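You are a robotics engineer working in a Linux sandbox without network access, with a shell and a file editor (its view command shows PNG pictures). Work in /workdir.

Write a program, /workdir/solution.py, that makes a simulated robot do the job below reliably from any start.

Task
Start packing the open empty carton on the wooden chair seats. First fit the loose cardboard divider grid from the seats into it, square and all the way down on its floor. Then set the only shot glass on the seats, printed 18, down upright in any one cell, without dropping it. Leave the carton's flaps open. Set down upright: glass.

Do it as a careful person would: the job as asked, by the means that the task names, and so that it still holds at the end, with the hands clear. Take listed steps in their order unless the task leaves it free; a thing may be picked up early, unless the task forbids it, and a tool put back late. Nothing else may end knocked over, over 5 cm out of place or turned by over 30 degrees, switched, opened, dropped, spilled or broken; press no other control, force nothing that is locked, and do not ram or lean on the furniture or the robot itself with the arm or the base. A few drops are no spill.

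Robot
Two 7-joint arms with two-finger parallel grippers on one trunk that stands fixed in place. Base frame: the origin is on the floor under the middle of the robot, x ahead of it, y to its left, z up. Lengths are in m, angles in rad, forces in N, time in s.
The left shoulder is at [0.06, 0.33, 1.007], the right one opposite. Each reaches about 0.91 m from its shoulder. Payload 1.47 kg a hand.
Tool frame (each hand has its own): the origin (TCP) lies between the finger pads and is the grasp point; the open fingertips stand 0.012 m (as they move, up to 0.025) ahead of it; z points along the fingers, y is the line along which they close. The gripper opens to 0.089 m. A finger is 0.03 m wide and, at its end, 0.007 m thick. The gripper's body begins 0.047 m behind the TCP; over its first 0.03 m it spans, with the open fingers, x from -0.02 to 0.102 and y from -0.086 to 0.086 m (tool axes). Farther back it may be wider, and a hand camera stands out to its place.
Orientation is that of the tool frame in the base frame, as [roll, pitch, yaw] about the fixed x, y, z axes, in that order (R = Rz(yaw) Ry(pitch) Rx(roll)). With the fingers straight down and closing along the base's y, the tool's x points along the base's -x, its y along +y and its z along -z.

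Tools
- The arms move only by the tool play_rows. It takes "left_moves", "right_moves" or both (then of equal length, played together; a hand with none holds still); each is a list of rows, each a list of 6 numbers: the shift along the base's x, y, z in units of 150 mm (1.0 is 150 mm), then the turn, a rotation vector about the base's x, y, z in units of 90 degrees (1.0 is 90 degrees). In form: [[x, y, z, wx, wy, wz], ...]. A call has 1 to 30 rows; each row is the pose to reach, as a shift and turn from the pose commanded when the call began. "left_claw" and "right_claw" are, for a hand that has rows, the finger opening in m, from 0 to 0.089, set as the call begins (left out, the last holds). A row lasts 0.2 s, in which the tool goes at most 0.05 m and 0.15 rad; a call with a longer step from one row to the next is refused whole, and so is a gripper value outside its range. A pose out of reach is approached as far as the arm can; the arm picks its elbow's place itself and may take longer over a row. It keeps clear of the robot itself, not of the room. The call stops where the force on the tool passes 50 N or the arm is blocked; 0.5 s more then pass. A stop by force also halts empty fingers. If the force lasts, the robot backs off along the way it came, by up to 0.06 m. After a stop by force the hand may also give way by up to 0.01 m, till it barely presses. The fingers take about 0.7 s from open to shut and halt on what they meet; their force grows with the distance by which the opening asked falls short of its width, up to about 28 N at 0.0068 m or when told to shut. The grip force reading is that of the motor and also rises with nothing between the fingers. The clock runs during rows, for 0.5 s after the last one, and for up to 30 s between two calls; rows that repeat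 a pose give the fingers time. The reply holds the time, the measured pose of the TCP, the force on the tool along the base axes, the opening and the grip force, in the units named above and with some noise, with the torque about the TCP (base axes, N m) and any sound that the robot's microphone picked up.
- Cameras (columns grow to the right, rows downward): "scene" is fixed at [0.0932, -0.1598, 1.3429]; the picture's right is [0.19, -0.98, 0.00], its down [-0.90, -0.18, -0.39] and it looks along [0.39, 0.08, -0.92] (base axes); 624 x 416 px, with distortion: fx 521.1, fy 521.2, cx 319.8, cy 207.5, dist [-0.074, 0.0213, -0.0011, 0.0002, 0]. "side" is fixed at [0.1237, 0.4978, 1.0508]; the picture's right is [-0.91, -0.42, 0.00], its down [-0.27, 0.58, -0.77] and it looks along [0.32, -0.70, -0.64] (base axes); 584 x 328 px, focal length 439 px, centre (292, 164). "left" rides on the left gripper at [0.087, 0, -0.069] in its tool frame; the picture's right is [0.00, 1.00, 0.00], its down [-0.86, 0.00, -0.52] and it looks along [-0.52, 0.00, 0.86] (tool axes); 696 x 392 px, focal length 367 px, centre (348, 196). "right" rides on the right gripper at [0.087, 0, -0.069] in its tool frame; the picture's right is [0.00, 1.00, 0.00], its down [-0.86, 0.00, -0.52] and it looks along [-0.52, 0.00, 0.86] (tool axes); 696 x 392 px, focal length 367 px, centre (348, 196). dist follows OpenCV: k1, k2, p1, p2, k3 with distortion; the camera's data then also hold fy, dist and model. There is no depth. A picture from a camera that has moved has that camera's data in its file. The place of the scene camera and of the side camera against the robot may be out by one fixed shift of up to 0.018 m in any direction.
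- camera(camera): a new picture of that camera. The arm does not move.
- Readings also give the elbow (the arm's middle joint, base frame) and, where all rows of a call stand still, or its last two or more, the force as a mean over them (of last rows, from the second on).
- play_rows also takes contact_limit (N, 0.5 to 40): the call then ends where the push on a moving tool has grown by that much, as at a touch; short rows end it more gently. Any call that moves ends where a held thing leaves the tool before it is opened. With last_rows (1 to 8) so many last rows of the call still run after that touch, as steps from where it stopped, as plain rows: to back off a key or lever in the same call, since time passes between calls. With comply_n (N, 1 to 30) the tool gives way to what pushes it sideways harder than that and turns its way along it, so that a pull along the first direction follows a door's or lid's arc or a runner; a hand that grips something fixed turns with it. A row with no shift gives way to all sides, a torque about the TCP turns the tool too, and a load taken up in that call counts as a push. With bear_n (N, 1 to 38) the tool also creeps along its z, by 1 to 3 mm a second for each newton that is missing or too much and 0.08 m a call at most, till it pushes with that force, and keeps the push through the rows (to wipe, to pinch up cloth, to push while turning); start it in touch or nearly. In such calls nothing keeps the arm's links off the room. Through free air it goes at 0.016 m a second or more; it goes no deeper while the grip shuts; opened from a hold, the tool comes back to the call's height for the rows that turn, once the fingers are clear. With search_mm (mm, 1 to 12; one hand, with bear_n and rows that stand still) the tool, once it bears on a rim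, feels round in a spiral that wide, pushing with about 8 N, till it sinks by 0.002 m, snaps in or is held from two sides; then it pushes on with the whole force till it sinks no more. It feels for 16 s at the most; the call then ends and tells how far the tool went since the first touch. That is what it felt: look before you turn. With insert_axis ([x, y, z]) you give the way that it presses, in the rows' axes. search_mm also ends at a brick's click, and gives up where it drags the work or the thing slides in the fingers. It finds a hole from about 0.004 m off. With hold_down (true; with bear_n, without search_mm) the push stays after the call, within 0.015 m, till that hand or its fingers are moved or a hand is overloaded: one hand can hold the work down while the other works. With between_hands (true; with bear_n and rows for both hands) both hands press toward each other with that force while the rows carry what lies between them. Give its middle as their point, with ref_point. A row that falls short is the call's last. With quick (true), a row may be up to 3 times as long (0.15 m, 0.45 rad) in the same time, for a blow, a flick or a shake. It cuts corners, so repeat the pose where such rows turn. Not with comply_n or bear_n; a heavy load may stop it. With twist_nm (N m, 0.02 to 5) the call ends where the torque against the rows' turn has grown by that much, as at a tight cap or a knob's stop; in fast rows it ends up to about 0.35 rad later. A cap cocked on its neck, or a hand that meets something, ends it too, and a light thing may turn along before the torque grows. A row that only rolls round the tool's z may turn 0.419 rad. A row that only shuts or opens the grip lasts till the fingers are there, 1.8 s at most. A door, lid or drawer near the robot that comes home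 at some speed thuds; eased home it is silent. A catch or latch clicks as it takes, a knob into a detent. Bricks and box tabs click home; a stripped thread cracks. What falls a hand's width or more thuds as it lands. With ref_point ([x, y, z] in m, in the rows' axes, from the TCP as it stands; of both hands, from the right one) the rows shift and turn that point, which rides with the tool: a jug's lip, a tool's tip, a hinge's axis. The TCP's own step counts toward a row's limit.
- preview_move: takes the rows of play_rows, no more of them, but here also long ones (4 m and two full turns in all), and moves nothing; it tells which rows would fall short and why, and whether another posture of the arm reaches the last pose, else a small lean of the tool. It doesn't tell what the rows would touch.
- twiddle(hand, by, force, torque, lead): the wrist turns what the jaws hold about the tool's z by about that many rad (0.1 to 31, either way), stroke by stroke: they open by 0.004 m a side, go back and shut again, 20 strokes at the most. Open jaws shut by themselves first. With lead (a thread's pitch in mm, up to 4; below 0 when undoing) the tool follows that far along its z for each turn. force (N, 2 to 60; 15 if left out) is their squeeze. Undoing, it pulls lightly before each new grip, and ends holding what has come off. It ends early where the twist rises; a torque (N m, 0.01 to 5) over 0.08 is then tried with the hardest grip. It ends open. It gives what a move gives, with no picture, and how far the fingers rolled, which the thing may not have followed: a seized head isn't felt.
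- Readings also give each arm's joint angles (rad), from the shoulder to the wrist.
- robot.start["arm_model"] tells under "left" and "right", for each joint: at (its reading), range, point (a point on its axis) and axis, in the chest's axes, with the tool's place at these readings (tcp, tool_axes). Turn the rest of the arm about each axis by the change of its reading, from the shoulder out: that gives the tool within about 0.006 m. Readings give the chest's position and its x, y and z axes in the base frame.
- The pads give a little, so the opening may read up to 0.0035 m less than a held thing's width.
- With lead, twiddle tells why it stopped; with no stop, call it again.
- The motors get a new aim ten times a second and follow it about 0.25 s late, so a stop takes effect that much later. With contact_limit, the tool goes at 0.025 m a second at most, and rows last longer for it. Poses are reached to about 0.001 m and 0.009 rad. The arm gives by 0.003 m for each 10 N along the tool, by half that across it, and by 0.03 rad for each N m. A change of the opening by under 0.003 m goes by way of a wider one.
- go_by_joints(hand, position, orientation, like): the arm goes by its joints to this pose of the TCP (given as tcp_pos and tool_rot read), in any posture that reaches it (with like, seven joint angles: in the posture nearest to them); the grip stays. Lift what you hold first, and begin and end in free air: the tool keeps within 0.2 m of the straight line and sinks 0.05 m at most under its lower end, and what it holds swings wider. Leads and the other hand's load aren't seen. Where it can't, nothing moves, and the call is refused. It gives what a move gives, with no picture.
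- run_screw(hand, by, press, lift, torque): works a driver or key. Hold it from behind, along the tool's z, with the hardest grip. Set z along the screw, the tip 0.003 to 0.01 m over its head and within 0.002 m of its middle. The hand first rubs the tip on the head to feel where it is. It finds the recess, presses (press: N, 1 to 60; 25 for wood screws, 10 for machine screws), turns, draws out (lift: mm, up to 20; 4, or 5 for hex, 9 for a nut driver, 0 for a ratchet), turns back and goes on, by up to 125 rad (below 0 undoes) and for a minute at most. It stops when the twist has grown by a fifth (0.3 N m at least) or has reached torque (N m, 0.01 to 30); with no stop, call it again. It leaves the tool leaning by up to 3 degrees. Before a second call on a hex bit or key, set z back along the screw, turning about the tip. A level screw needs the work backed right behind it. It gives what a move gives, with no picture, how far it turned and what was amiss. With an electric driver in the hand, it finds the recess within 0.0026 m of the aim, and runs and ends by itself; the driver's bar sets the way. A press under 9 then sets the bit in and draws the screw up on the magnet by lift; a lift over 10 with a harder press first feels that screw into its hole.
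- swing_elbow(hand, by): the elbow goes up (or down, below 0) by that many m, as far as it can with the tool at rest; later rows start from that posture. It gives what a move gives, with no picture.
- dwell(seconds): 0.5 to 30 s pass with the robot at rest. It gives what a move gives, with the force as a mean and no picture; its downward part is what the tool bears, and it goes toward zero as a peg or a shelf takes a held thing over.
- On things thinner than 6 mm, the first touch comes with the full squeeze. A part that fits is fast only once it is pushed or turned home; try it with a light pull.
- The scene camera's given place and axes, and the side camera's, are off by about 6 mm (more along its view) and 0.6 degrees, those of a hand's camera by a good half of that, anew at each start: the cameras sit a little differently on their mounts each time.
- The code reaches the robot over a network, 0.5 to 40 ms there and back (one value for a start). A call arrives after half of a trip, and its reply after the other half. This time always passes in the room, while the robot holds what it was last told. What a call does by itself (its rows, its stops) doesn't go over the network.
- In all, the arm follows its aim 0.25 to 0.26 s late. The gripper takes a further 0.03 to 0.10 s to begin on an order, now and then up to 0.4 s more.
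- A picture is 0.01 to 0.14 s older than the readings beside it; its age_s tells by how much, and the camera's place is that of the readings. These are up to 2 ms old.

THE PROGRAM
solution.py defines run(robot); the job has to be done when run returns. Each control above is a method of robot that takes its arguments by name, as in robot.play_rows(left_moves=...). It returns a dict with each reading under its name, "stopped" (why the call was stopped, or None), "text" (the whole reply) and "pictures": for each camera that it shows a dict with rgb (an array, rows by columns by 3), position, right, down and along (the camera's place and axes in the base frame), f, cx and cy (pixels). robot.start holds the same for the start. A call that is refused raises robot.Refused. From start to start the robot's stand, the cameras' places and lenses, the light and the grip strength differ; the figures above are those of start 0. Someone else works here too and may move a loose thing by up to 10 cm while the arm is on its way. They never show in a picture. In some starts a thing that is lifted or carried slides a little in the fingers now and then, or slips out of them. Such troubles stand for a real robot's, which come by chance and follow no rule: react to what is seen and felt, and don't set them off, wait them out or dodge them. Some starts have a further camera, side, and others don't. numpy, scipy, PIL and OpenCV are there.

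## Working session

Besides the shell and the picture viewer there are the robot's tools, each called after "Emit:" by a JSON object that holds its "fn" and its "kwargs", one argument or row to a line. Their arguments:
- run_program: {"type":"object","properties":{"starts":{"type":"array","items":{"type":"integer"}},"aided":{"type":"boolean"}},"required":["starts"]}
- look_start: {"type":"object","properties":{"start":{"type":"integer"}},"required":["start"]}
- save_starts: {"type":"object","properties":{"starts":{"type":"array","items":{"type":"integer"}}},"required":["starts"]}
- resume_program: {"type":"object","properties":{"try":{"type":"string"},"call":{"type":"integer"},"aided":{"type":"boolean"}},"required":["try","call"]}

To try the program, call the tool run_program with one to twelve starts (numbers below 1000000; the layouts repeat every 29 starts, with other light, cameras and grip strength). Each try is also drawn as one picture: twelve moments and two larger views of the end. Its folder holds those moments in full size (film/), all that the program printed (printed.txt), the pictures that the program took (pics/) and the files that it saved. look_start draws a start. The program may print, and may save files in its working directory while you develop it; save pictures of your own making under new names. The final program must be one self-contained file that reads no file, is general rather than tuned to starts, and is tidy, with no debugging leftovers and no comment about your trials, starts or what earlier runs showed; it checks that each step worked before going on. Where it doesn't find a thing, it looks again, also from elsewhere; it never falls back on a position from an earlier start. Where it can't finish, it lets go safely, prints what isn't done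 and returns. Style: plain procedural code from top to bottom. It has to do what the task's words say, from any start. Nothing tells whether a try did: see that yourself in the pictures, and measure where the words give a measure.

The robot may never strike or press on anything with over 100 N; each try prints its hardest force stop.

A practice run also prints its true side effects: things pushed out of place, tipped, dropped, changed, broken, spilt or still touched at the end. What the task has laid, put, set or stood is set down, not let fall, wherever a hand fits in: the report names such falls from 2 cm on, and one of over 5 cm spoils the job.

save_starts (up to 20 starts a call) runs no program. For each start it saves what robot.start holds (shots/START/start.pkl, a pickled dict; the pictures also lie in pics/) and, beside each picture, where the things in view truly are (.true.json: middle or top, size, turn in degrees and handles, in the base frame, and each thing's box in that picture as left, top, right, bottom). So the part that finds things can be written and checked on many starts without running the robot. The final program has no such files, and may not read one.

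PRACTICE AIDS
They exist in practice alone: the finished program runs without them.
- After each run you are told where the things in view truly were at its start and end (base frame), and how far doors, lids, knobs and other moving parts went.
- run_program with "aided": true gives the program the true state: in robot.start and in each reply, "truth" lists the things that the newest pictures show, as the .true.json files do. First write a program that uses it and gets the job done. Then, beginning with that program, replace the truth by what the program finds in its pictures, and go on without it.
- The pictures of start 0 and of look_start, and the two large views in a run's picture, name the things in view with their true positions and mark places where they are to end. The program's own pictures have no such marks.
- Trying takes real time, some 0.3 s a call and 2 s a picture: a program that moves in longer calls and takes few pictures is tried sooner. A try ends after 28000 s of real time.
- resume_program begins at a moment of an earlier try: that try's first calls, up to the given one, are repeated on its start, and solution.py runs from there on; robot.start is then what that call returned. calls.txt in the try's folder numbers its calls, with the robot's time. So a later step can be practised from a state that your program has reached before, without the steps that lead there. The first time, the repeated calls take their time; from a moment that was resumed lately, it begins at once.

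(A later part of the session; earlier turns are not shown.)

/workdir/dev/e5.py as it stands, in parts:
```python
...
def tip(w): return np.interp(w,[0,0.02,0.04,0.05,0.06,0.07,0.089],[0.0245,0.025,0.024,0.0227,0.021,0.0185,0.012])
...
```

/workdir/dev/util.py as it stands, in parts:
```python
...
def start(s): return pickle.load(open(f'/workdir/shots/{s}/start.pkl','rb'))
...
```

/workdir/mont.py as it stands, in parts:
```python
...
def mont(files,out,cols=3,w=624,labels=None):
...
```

Emit:
{"fn": "run_program", "kwargs": {
  "starts": [1,2,3,4,5,6],
  "aided": true
}}

```text
start 1: the program ran to its end; ended at 77 s after 68 calls; force stops 0; side effects: none; picture: runs/007_start1/film.png
truly, at the start (base frame, m): divider middle [0.5, -0.24, 0.41], turned 180.0 degrees; carton A top [0.5, 0.02, 0.385], turned 180.0 degrees; glass middle [0.42, -0.42, 0.413], turned 180.0 degrees; ring light head middle [0.602, -0.435, 0.813], turned to 0.0 degrees (shut -55.0, open 8.0); ring light middle [0.628, -0.409, 0.556], turned 180.0 degrees; carton a far dust flap middle [0.618, 0.02, 0.468], turned to 112.0 degrees (shut 0.0, open 125.0); carton a wide flap middle [0.5, -0.111, 0.469], turned to 160.4 degrees (shut 0.0, open 170.0); ring light power button middle [0.584, -0.422, 0.406], slid to -0.0 (shut 0.0, open 0.002); right wooden chair middle [0.61, -0.339, 0.495], turned 178.0 degrees; carton a narrow flap middle [0.5, 0.134, 0.463], turned to 160.0 degrees (shut 0.0, open 170.0); carton a near dust flap middle [0.382, 0.02, 0.468], turned to 112.0 degrees (shut 0.0, open 125.0); left wooden chair middle [0.628, 0.084, 0.495], turned 178.0 degrees; carton middle [0.5, 0.02, 0.416], turned 180.0 degrees; small flat carton middle [0.491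, -0.722, 0.71], turned 178.0 degrees; small flat carton middle [0.492, -0.721, 0.719], turned 179.0 degrees; small flat carton middle [0.493, -0.723, 0.715], turned 179.0 degrees
truly, at the end (base frame, m): divider middle [0.503, 0.024, 0.413], turned -180.0 degrees; carton A top [0.503, 0.024, 0.385], turned -180.0 degrees; glass middle [0.476, 0.024, 0.416], turned 179.0 degrees; carton a near dust flap middle [0.385, 0.024, 0.468], turned to 112.0 degrees (shut 0.0, open 125.0); carton a narrow flap middle [0.503, 0.139, 0.463], turned to 160.0 degrees (shut 0.0, open 170.0); carton middle [0.503, 0.024, 0.416], turned -180.0 degrees; carton a wide flap middle [0.503, -0.106, 0.469], turned to 160.5 degrees (shut 0.0, open 170.0); carton a far dust flap middle [0.622, 0.024, 0.468], turned to 112.0 degrees (shut 0.0, open 125.0); left wooden chair middle [0.628, 0.084, 0.495], turned 178.0 degrees; medium bag pack middle [0.66, 0.217, 0.406], turned -88.0 degrees; short bag pack middle [0.67, 0.22, 0.422], turned -94.0 degrees; smallest bag pack middle [0.683, 0.225, 0.438]; long bag pack middle [0.656, 0.215, 0.39], turned -92.0 degrees; right wooden chair middle [0.61, -0.339, 0.495], turned 178.0 degrees
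truly, parts that move: ring light head turns from -55 (shut) to 8 (open) degrees: 0 at the start, 0 to 0 on the way, 0 at the end; carton a far dust flap turns from 0 (shut) to 125 (open) degrees: 112 at the start, 112 to 112 on the way, 112 at the end; carton a wide flap turns from 0 (shut) to 170 (open) degrees: 160.4 at the start, 160.4 to 160.5 on the way, 160.5 at the end; ring light power button slides from 0 (shut) to 2 (open) mm: -0 at the start, -0 to -0 on the way, -0 at the end; carton a narrow flap turns from 0 (shut) to 170 (open) degrees: 160 at the start, 160 to 160 on the way, 160 at the end; carton a near dust flap turns from 0 (shut) to 125 (open) degrees: 112 at the start, 112 to 112 on the way, 112 at the end; second cabinet door turns from 0 (shut) to 92 (open) degrees: 89.8 at the start, 89.8 to 89.8 on the way, 89.8 at the end; bottom cabinet door turns from 0 (shut) to 92 (open) degrees: -0 at the start, -0 to -0 on the way, -0 at the end
divider grip 0.0018 24.1
insert [False, False, False, True] ([0.503, 0.024, 0.413], -180.0, 0) ([0.503, 0.024, 0.416], -180.0, 0)
glass grip 0.0508 27.8
end ([0.476, 0.024, 0.416], 179.0, 0) ([0.503, 0.024, 0.413], -180.0, 0) ([0.628, -0.409, 0.556], 180.0, 0)

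start 2: the program ran to its end; ended at 65 s after 61 calls; force stops 0; side effects: carton a wide was changed; picture: runs/007_start2/film.png
truly, at the start (base frame, m): divider middle [0.5, -0.19, 0.41], turned 180.0 degrees; carton A top [0.5, 0.07, 0.385], turned 180.0 degrees; glass middle [0.42, -0.37, 0.413], turned 180.0 degrees; carton a far dust flap middle [0.618, 0.07, 0.468], turned to 112.0 degrees (shut 0.0, open 125.0); carton a narrow flap middle [0.5, 0.184, 0.463], turned to 160.0 degrees (shut 0.0, open 170.0); left wooden chair middle [0.628, 0.134, 0.495], turned 178.0 degrees; ring light head middle [0.602, -0.385, 0.813], turned to 0.0 degrees (shut -55.0, open 8.0); smallest bag pack middle [0.683, 0.275, 0.438]; carton middle [0.5, 0.07, 0.416], turned 180.0 degrees; short bag pack middle [0.67, 0.27, 0.422], turned -94.0 degrees; medium bag pack middle [0.66, 0.267, 0.406], turned -88.0 degrees; carton a wide flap middle [0.5, -0.061, 0.469], turned to 160.4 degrees (shut 0.0, open 170.0); carton a near dust flap middle [0.382, 0.07, 0.468], turned to 112.0 degrees (shut 0.0, open 125.0); long bag pack middle [0.656, 0.265, 0.39], turned -92.0 degrees; ring light middle [0.628, -0.359, 0.556], turned 180.0 degrees; right wooden chair middle [0.61, -0.289, 0.495], turned 178.0 degrees
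truly, at the end (base frame, m): divider middle [0.503, 0.072, 0.413], turned 180.0 degrees; carton A top [0.504, 0.073, 0.385], turned 180.0 degrees; glass middle [0.42, -0.37, 0.413], turned 180.0 degrees; carton a near dust flap middle [0.385, 0.073, 0.468], turned to 112.0 degrees (shut 0.0, open 125.0); carton middle [0.504, 0.073, 0.416], turned 180.0 degrees; carton a narrow flap middle [0.504, 0.188, 0.462], turned to 163.2 degrees (shut 0.0, open 170.0); carton a wide flap middle [0.504, -0.06, 0.462], turned to 169.3 degrees (shut 0.0, open 170.0); carton a far dust flap middle [0.622, 0.073, 0.468], turned to 112.0 degrees (shut 0.0, open 125.0); left wooden chair middle [0.628, 0.134, 0.495], turned 178.0 degrees; medium bag pack middle [0.66, 0.267, 0.406], turned -88.0 degrees; short bag pack middle [0.67, 0.27, 0.422], turned -94.0 degrees; long bag pack middle [0.656, 0.265, 0.39], turned -92.0 degrees; smallest bag pack middle [0.683, 0.275, 0.438]; glass middle [0.595, 0.6, 0.781], turned -85.0 degrees; right wooden chair middle [0.61, -0.289, 0.495], turned 178.0 degrees; glass middle [0.665, 0.6, 0.781], turned -73.0 degrees
truly, parts that move: carton a far dust flap turns from 0 (shut) to 125 (open) degrees: 112 at the start, 112 to 112 on the way, 112 at the end; carton a narrow flap turns from 0 (shut) to 170 (open) degrees: 160 at the start, 160 to 163.2 on the way, 163.2 at the end; ring light head turns from -55 (shut) to 8 (open) degrees: 0 at the start, 0 to 0 on the way, 0 at the end; carton a wide flap turns from 0 (shut) to 170 (open) degrees: 160.4 at the start, 160.4 to 169.3 on the way, 169.3 at the end; carton a near dust flap turns from 0 (shut) to 125 (open) degrees: 112 at the start, 112 to 112 on the way, 112 at the end; ring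 light power button slides from 0 (shut) to 2 (open) mm: -0 at the start, -0 to -0 on the way, -0 at the end; second cabinet door turns from 0 (shut) to 92 (open) degrees: 89.8 at the start, 89.8 to 89.8 on the way, 89.8 at the end
3]
SLID glass 55.1 [ 972.  172. -363.] ([0.595, 0.6, 0.781], -85.0, 0) tcp [0.5079 0.2019 0.5653]
SLID glass 55.1 [ 0. 70.  0.] ([0.665, 0.6, 0.781], -73.0, 0) tcp [0.5079 0.2019 0.5653]
SLID glass 59.2 [-603. -189.  276.] ([0.42, -0.37, 0.413], 180.0, 0) tcp [ 0.4527 -0.1671  0.4757]
SLID glass 59.2 [ 970.  175. -369.] ([0.595, 0.6, 0.781], -85.0, 0) tcp [ 0.4527 -0.1671  0.4757]
SLID glass 59.2 [-0. 70. -0.] ([0.665, 0.6, 0.781], -73.0, 0) tcp [ 0.4527 -0.1671  0.4757]
SLID glass 60.9 [-971. -247.  473.] ([0.42, -0.37, 0.413], 180.0, 0) tcp [ 0.4548 -0.1663  0.5805]
SLID glass 60.9 [ 971.  176. -366.] ([0.595, 0.6, 0.781], -85.0, 0) tcp [ 0.4548 -0.1663  0.5805]
SLID glass 60.9 [-0. 70.  0.] ([0.665, 0.6, 0.781], -73.0, 0) tcp [ 0.4548 -0.1663  0.5805]
SLID glass 60.9 [-970. -246.  366.] ([0.42, -0.37, 0.413], 180.0, 0) tcp [ 0.4548 -0.1663  0.5805]
SLID glass 60.9 [ 971.  176. -366.] ([0.595, 0.6, 0.781], -85.0, 0) tcp [ 0.4548 -0.1663  0.5805]
SLID glass 60.9 [-0. 70.  0.] ([0.665, 0.6, 0.781], -73.0, 0) tcp [ 0.4548 -0.1663  0.5805]
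SLID glass 63.7 [-1208.  -268.   365.] ([0.42, -0.37, 0.413], 180.0, 0) tcp [0.4761 0.0713 0.5803]
SLID glass 63.7 [ 971.  176. -366.] ([0.595, 0.6, 0.781], -85.0, 0) tcp [0.4761 0.0713 0.5803]
SLID glass 63.7 [-0. 70.  0.] ([0.665, 0.6, 0.781], -73.0, 0) tcp [0.4761 0.0713 0.5803]
SLID glass 63.7 [-970. -246.  366.] ([0.42, -0.37, 0.413], 180.0, 0) tcp [0.4761 0.0713 0.5803]
SLID glass 63.7 [ 971.  176. -366.] ([0.595, 0.6, 0.781], -85.0, 0) tcp [0.4761 0.0713 0.5803]
SLID glass 63.7 [-0. 70.  0.] ([0.665, 0.6, 0.781], -73.0, 0) tcp [0.4761 0.0713 0.5803]
SLID glass 65.1 [-971. -243.  320.] ([0.42, -0.37, 0.413], 180.0, 0) tcp [0.4763 0.0728 0.5314]
SLID glass 65.1 [ 969.  170. -372.] ([0.595, 0.6, 0.781], -85.0, 0) tcp [0.4763 0.0728 0.5314]
SLID glass 65.1 [ 0. 70.  0.] ([0.665, 0.6, 0.781], -73.0, 0) tcp [0.4763 0.0728 0.5314]
SLID glass 65.1 [-970. -240.  372.] ([0.42, -0.37, 0.413], 180.0, 0) tcp [0.4763 0.0728 0.5314]
SLID glass 65.1 [ 969.  170. -372.] ([0.595, 0.6, 0.781], -85.0, 0) tcp [0.4763 0.0728 0.5314]
SLID glass 65.1 [ 0. 70.  0.] ([0.665, 0.6, 0.781], -73.0, 0) tcp [0.4763 0.0728 0.5314]
glass lost ([0.665, 0.6, 0.781], -73.0, 0)
SLID glass 65.1 [-970. -240.  372.] ([0.42, -0.37, 0.413], 180.0, 0) tcp [0.4763 0.0728 0.5314]
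SLID glass 65.1 [ 969.  170. -372.] ([0.595, 0.6, 0.781], -85.0, 0) tcp [0.4763 0.0728 0.5314]
SLID glass 65.1 [ 0. 70.  0.] ([0.665, 0.6, 0.781], -73.0, 0) tcp [0.4763 0.0728 0.5314]

start 3: the program ran to its end; ended at 72 s after 68 calls; force stops 0; side effects: none; picture: runs/007_start3/film.png
truly, at the start (base frame, m): divider middle [0.45, -0.19, 0.41], turned -180.0 degrees; carton A top [0.45, 0.07, 0.385], turned -180.0 degrees; glass middle [0.37, -0.37, 0.413], turned -180.0 degrees; ring light head middle [0.552, -0.385, 0.813], turned to 0.0 degrees (shut -55.0, open 8.0); carton a far dust flap middle [0.568, 0.07, 0.468], turned to 112.0 degrees (shut 0.0, open 125.0); carton a wide flap middle [0.45, -0.061, 0.469], turned to 160.4 degrees (shut 0.0, open 170.0); carton a narrow flap middle [0.45, 0.184, 0.463], turned to 160.0 degrees (shut 0.0, open 170.0); left wooden chair middle [0.578, 0.134, 0.495], turned 178.0 degrees; carton a near dust flap middle [0.332, 0.07, 0.468], turned to 112.0 degrees (shut 0.0, open 125.0); ring light middle [0.578, -0.358, 0.556], turned 180.0 degrees; carton middle [0.45, 0.07, 0.416], turned -180.0 degrees; right wooden chair middle [0.56, -0.289, 0.495], turned 178.0 degrees; ring light power button middle [0.534, -0.372, 0.406], slid to -0.0 (shut 0.0, open 0.002); smallest bag pack middle [0.633, 0.275, 0.438]; short bag pack middle [0.62, 0.27, 0.422], turned -94.0 degrees; small flat carton middle [0.442, -0.671, 0.71], turned 178.0 degrees
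truly, at the end (base frame, m): divider middle [0.455, 0.073, 0.413], turned 180.0 degrees; carton A top [0.455, 0.073, 0.385], turned 180.0 degrees; glass middle [0.429, 0.072, 0.416], turned -180.0 degrees; carton a near dust flap middle [0.336, 0.073, 0.468], turned to 112.0 degrees (shut 0.0, open 125.0); carton a narrow flap middle [0.455, 0.188, 0.463], turned to 160.0 degrees (shut 0.0, open 170.0); carton middle [0.455, 0.073, 0.416], turned 180.0 degrees; carton a wide flap middle [0.454, -0.057, 0.469], turned to 160.5 degrees (shut 0.0, open 170.0); carton a far dust flap middle [0.573, 0.073, 0.468], turned to 112.0 degrees (shut 0.0, open 125.0); left wooden chair middle [0.578, 0.134, 0.495], turned 178.0 degrees; medium bag pack middle [0.61, 0.267, 0.406], turned -88.0 degrees; short bag pack middle [0.62, 0.27, 0.422], turned -94.0 degrees; smallest bag pack middle [0.633, 0.275, 0.438]; long bag pack middle [0.606, 0.265, 0.39], turned -92.0 degrees; right wooden chair middle [0.56, -0.289, 0.495], turned 178.0 degrees
truly, parts that move: ring light head turns from -55 (shut) to 8 (open) degrees: 0 at the start, 0 to 0.1 on the way, 0.1 at the end; carton a far dust flap turns from 0 (shut) to 125 (open) degrees: 112 at the start, 112 to 112 on the way, 112 at the end; carton a wide flap turns from 0 (shut) to 170 (open) degrees: 160.4 at the start, 160.4 to 160.5 on the way, 160.5 at the end; carton a narrow flap turns from 0 (shut) to 170 (open) degrees: 160 at the start, 160 to 160 on the way, 160 at the end; carton a near dust flap turns from 0 (shut) to 125 (open) degrees: 112 at the start, 112 to 112 on the way, 112 at the end; ring light power button slides from 0 (shut) to 2 (open) mm: -0 at the start, -0 to -0 on the way, -0 at the end;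 second cabinet door turns from 0 (shut) to 92 (open) degrees: 89.8 at the start, 89.8 to 89.8 on the way, 89.8 at the end; bottom cabinet door turns from 0 (shut) to 92 (open) degrees: -0 at the start, -0 to -0 on the way, -0 at the end
divider grip 0.002 23.4
insert [False, False, False, True] ([0.455, 0.072, 0.413], 180.0, 0) ([0.455, 0.073, 0.416], 180.0, 0)
glass grip 0.0509 26.9
end ([0.429, 0.072, 0.416], -180.0, 0) ([0.455, 0.073, 0.413], 180.0, 0) ([0.578, -0.358, 0.556], 180.0, 0)

start 4: the program ran to its end; ended at 77 s after 68 calls; force stops 0; side effects: none; picture: runs/007_start4/film.png
truly, at the start (base frame, m): divider middle [0.5, -0.24, 0.41], turned -180.0 degrees; carton A top [0.5, 0.02, 0.385], turned -180.0 degrees; glass middle [0.42, -0.42, 0.413], turned -180.0 degrees; ring light head middle [0.602, -0.435, 0.813], turned to 0.0 degrees (shut -55.0, open 8.0); carton a far dust flap middle [0.618, 0.02, 0.468], turned to 112.0 degrees (shut 0.0, open 125.0); left wooden chair middle [0.628, 0.084, 0.495], turned 178.0 degrees; carton a narrow flap middle [0.5, 0.134, 0.463], turned to 160.0 degrees (shut 0.0, open 170.0); smallest bag pack middle [0.683, 0.225, 0.438]; short bag pack middle [0.67, 0.22, 0.422], turned -94.0 degrees; carton middle [0.5, 0.02, 0.416], turned -180.0 degrees; medium bag pack middle [0.66, 0.217, 0.406], turned -88.0 degrees; carton a wide flap middle [0.5, -0.111, 0.469], turned to 160.4 degrees (shut 0.0, open 170.0); carton a near dust flap middle [0.382, 0.02, 0.468], turned to 112.0 degrees (shut 0.0, open 125.0); long bag pack middle [0.656, 0.215, 0.39], turned -92.0 degrees; small flat carton middle [0.494, -0.721, 0.739], turned 179.0 degrees; thick white card pack middle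 [0.482, -0.721, 0.77], turned 178.0 degrees
truly, at the end (base frame, m): divider middle [0.503, 0.022, 0.413], turned -180.0 degrees; carton A top [0.504, 0.023, 0.385], turned -180.0 degrees; glass middle [0.475, 0.021, 0.416], turned 180.0 degrees; carton a near dust flap middle [0.386, 0.023, 0.468], turned to 112.0 degrees (shut 0.0, open 125.0); carton a narrow flap middle [0.504, 0.138, 0.463], turned to 160.0 degrees (shut 0.0, open 170.0); carton a wide flap middle [0.504, -0.107, 0.469], turned to 160.5 degrees (shut 0.0, open 170.0); carton middle [0.504, 0.023, 0.416], turned -180.0 degrees; carton a far dust flap middle [0.623, 0.023, 0.468], turned to 112.0 degrees (shut 0.0, open 125.0); left wooden chair middle [0.628, 0.084, 0.495], turned 178.0 degrees; medium bag pack middle [0.66, 0.217, 0.406], turned -88.0 degrees; short bag pack middle [0.67, 0.22, 0.422], turned -94.0 degrees; smallest bag pack middle [0.683, 0.225, 0.438]; long bag pack middle [0.656, 0.215, 0.39], turned -92.0 degrees; right wooden chair middle [0.61, -0.339, 0.495], turned 178.0 degrees
truly, parts that move: ring light head turns from -55 (shut) to 8 (open) degrees: 0 at the start, 0 to 0 on the way, 0 at the end; carton a far dust flap turns from 0 (shut) to 125 (open) degrees: 112 at the start, 112 to 112 on the way, 112 at the end; carton a narrow flap turns from 0 (shut) to 170 (open) degrees: 160 at the start, 160 to 160 on the way, 160 at the end; carton a wide flap turns from 0 (shut) to 170 (open) degrees: 160.4 at the start, 160.4 to 160.5 on the way, 160.5 at the end; carton a near dust flap turns from 0 (shut) to 125 (open) degrees: 112 at the start, 112 to 112 on the way, 112 at the end; second cabinet door turns from 0 (shut) to 92 (open) degrees: 89.8 at the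 start, 89.8 to 89.8 on the way, 89.8 at the end; ring light power button slides from 0 (shut) to 2 (open) mm: -0 at the start, -0 to -0 on the way, -0 at the end; bottom cabinet door turns from 0 (shut) to 92 (open) degrees: -0 at the start, -0 to -0 on the way, -0 at the end
divider grip 0.0019 24.2
insert [False, False, True, True] ([0.503, 0.022, 0.413], -180.0, 0) ([0.504, 0.023, 0.416], -180.0, 0)
glass grip 0.0505 28.0
end ([0.475, 0.021, 0.416], 180.0, 0) ([0.503, 0.022, 0.413], -180.0, 0) ([0.628, -0.408, 0.556], 180.0, 0)

start 5: the program ran to its end; ended at 78 s after 68 calls; force stops 0; side effects: none; picture: runs/007_start5/film.png
truly, at the start (base frame, m): divider middle [0.5, -0.19, 0.41], turned -180.0 degrees; carton A top [0.5, 0.07, 0.385], turned -180.0 degrees; glass middle [0.42, -0.37, 0.413], turned -180.0 degrees; ring light head middle [0.602, -0.385, 0.813], turned to 0.0 degrees (shut -55.0, open 8.0); carton a far dust flap middle [0.618, 0.07, 0.468], turned to 112.0 degrees (shut 0.0, open 125.0); left wooden chair middle [0.628, 0.134, 0.495], turned 178.0 degrees; ring light middle [0.628, -0.358, 0.556], turned 180.0 degrees; small flat carton middle [0.493, -0.671, 0.719], turned 179.0 degrees; small flat carton middle [0.492, -0.671, 0.71], turned 178.0 degrees; small flat carton middle [0.494, -0.671, 0.739], turned 179.0 degrees; small flat carton middle [0.493, -0.673, 0.715], turned 179.0 degrees; small flat carton middle [0.494, -0.672, 0.734], turned 178.0 degrees; small flat carton middle [0.493, -0.673, 0.724], turned 178.0 degrees; small flat carton middle [0.492, -0.671, 0.744], turned 179.0 degrees; small flat carton middle [0.494, -0.673, 0.729], turned 179.0 degrees; small flat carton middle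 [0.492, -0.671, 0.754], turned 178.0 degrees
truly, at the end (base frame, m): divider middle [0.505, 0.074, 0.413], turned 180.0 degrees; carton A top [0.504, 0.073, 0.385], turned -180.0 degrees; glass middle [0.478, 0.075, 0.416], turned 180.0 degrees; carton a near dust flap middle [0.386, 0.073, 0.468], turned to 112.0 degrees (shut 0.0, open 125.0); carton a narrow flap middle [0.504, 0.188, 0.463], turned to 160.0 degrees (shut 0.0, open 170.0); carton middle [0.504, 0.073, 0.416], turned -180.0 degrees; carton a wide flap middle [0.504, -0.057, 0.469], turned to 160.5 degrees (shut 0.0, open 170.0); carton a far dust flap middle [0.623, 0.074, 0.468], turned to 112.0 degrees (shut 0.0, open 125.0); left wooden chair middle [0.628, 0.134, 0.495], turned 178.0 degrees; medium bag pack middle [0.66, 0.267, 0.406], turned -88.0 degrees; short bag pack middle [0.67, 0.27, 0.422], turned -94.0 degrees; smallest bag pack middle [0.683, 0.275, 0.438]; long bag pack middle [0.656, 0.265, 0.39], turned -92.0 degrees; right wooden chair middle [0.61, -0.289, 0.495], turned 178.0 degrees
truly, parts that move: ring light head turns from -55 (shut) to 8 (open) degrees: 0 at the start, 0 to 0.1 on the way, 0.1 at the end; carton a far dust flap turns from 0 (shut) to 125 (open) degrees: 112 at the start, 112 to 112 on the way, 112 at the end; second cabinet door turns from 0 (shut) to 92 (open) degrees: 89.8 at the start, 89.8 to 89.8 on the way, 89.8 at the end; carton a wide flap turns from 0 (shut) to 170 (open) degrees: 160.4 at the start, 160.4 to 160.5 on the way, 160.5 at the end; carton a near dust flap turns from 0 (shut) to 125 (open) degrees: 112 at the start, 112 to 112 on the way, 112 at the end; ring light power button slides from 0 (shut) to 2 (open) mm: -0 at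 the start, -0 to -0 on the way, -0 at the end; carton a narrow flap turns from 0 (shut) to 170 (open) degrees: 160 at the start, 160 to 160 on the way, 160 at the end; bottom cabinet door turns from 0 (shut) to 92 (open) degrees: -0 at the start, -0 to -0 on the way, -0 at the end
divider grip 0.0021 24.6
insert [False, False, False, True] ([0.505, 0.074, 0.413], 180.0, 0) ([0.504, 0.073, 0.416], -180.0, 0)
glass grip 0.0508 28.2
end ([0.478, 0.075, 0.416], 180.0, 0) ([0.505, 0.074, 0.413], 180.0, 0) ([0.628, -0.358, 0.556], 180.0, 0)

start 6: the program ran to its end; ended at 75 s after 72 calls; force stops 0; side effects: none; picture: runs/007_start6/film.png
truly, at the start (base frame, m): divider middle [0.45, -0.19, 0.41], turned 180.0 degrees; carton A top [0.45, 0.07, 0.385], turned 180.0 degrees; glass middle [0.37, -0.37, 0.413], turned 180.0 degrees; carton a wide flap middle [0.45, -0.061, 0.469], turned to 160.4 degrees (shut 0.0, open 170.0); carton a far dust flap middle [0.568, 0.07, 0.468], turned to 112.0 degrees (shut 0.0, open 125.0); carton a near dust flap middle [0.332, 0.07, 0.468], turned to 112.0 degrees (shut 0.0, open 125.0); carton a narrow flap middle [0.45, 0.184, 0.463], turned to 160.0 degrees (shut 0.0, open 170.0); ring light head middle [0.552, -0.385, 0.813], turned to 0.0 degrees (shut -55.0, open 8.0); carton middle [0.45, 0.07, 0.416], turned 180.0 degrees; left wooden chair middle [0.578, 0.134, 0.495], turned 178.0 degrees; ring light middle [0.578, -0.358, 0.556], turned 180.0 degrees; right wooden chair middle [0.56, -0.289, 0.495], turned 178.0 degrees; ring light power button middle [0.534, -0.372, 0.406], slid to -0.0 (shut 0.0, open 0.002); smallest bag pack middle [0.633, 0.275, 0.438]; short bag pack middle [0.62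, 0.27, 0.422], turned -94.0 degrees; medium bag pack middle [0.61, 0.267, 0.406], turned -88.0 degrees
truly, at the end (base frame, m): divider middle [0.454, 0.073, 0.413], turned -180.0 degrees; carton A top [0.455, 0.074, 0.385], turned -180.0 degrees; glass middle [0.426, 0.072, 0.416], turned -180.0 degrees; carton a near dust flap middle [0.336, 0.074, 0.468], turned to 112.0 degrees (shut 0.0, open 125.0); carton a narrow flap middle [0.454, 0.189, 0.463], turned to 160.0 degrees (shut 0.0, open 170.0); carton a wide flap middle [0.455, -0.056, 0.469], turned to 160.5 degrees (shut 0.0, open 170.0); carton middle [0.455, 0.074, 0.416], turned -180.0 degrees; carton a far dust flap middle [0.573, 0.074, 0.468], turned to 112.0 degrees (shut 0.0, open 125.0); left wooden chair middle [0.578, 0.134, 0.495], turned 178.0 degrees; medium bag pack middle [0.61, 0.267, 0.406], turned -88.0 degrees; short bag pack middle [0.62, 0.27, 0.422], turned -94.0 degrees; smallest bag pack middle [0.633, 0.275, 0.438]; long bag pack middle [0.606, 0.265, 0.39], turned -92.0 degrees; right wooden chair middle [0.56, -0.289, 0.495], turned 178.0 degrees
truly, parts that move: carton a wide flap turns from 0 (shut) to 170 (open) degrees: 160.4 at the start, 160.4 to 160.5 on the way, 160.5 at the end; carton a far dust flap turns from 0 (shut) to 125 (open) degrees: 112 at the start, 112 to 112 on the way, 112 at the end; carton a near dust flap turns from 0 (shut) to 125 (open) degrees: 112 at the start, 112 to 112 on the way, 112 at the end; carton a narrow flap turns from 0 (shut) to 170 (open) degrees: 160 at the start, 160 to 160 on the way, 160 at the end; ring light head turns from -55 (shut) to 8 (open) degrees: 0 at the start, 0 to 0.7 on the way, 0.7 at the end; ring light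 power button slides from 0 (shut) to 2 (open) mm: -0 at the start, -0 to -0 on the way, -0 at the end; second cabinet door turns from 0 (shut) to 92 (open) degrees: 89.8 at the start, 89.8 to 89.8 on the way, 89.8 at the end; bottom cabinet door turns from 0 (shut) to 92 (open) degrees: -0 at the start, -0 to -0 on the way, -0 at the end
MOVED divider 17.8 [0.45, -0.19, 0.41] ([0.497, -0.21, 0.41], 179.0, 0) tcp [ 0.4499 -0.1904  0.4849]
MOVED divider 18.9 [0.5, -0.211, 0.41] ([0.536, -0.226, 0.41], 179.0, 0) tcp [ 0.5013 -0.2114  0.4852]
divider grip 0.002 24.0
insert [False, False, False, True] ([0.453, 0.073, 0.413], -180.0, 0) ([0.454, 0.074, 0.416], -180.0, 0)
glass grip 0.0504 28.1
end ([0.426, 0.072, 0.416], -180.0, 0) ([0.454, 0.073, 0.413], -180.0, 0) ([0.584, -0.356, 0.556], 176.0, 0)
```

```bash
cd /workdir
cat > dev/showlog.py <<'E'
import sys; sys.path+=['/workdir','/workdir/dev']
from util import *; from mont import mont
L=pickle.load(open(sys.argv[1]+'/log.pkl','rb')); tags=sys.argv[4:]
S=[r for i,r in enumerate(L) if r['tag'] in tags or str(i) in tags]
mont([np.ascontiguousarray(r['pic']['rgb'][:,:,::-1]) for r in S],'/workdir/v/a.png',int(sys.argv[2]),int(sys.argv[3]),[r['tag'] for r in S])
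E
python3 dev/showlog.py runs/007_start3 3 640 survey1 survey2 carton1 carton2 div2 div3 div4 lifted over1 over2 tilted check1
```

```text
(no output)
```

View /workdir/v/a.png

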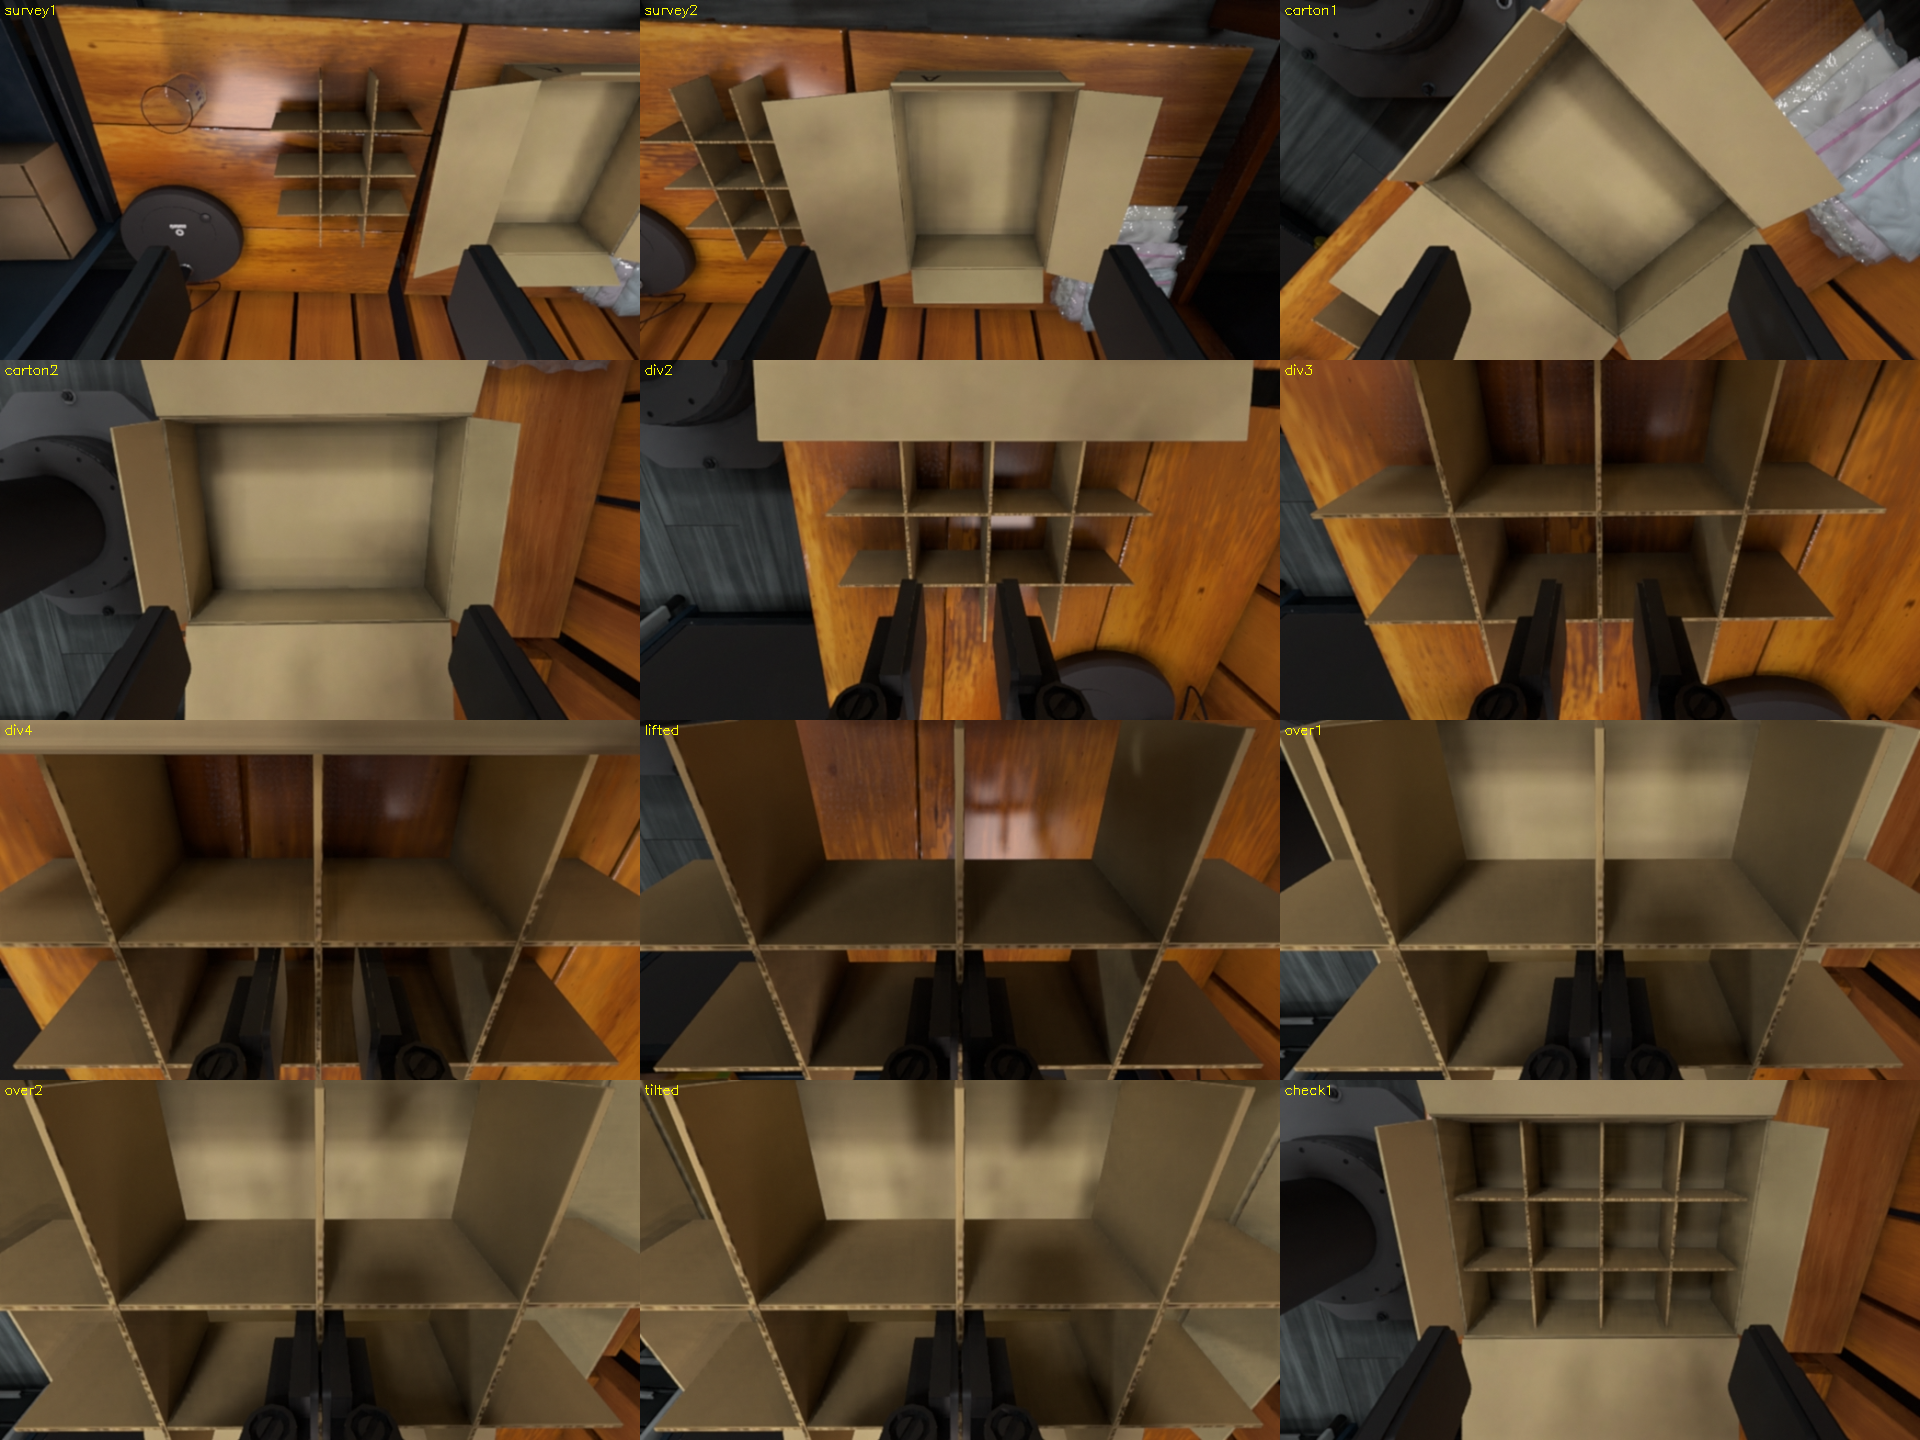

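```bash
cd /workdir; python3 dev/showlog.py runs/007_start4 3 640 glass0 glass1 glass2 glass3 ggrip ghigh gover1 gover2 gin gdown grel end
```

```text
(no output)
```

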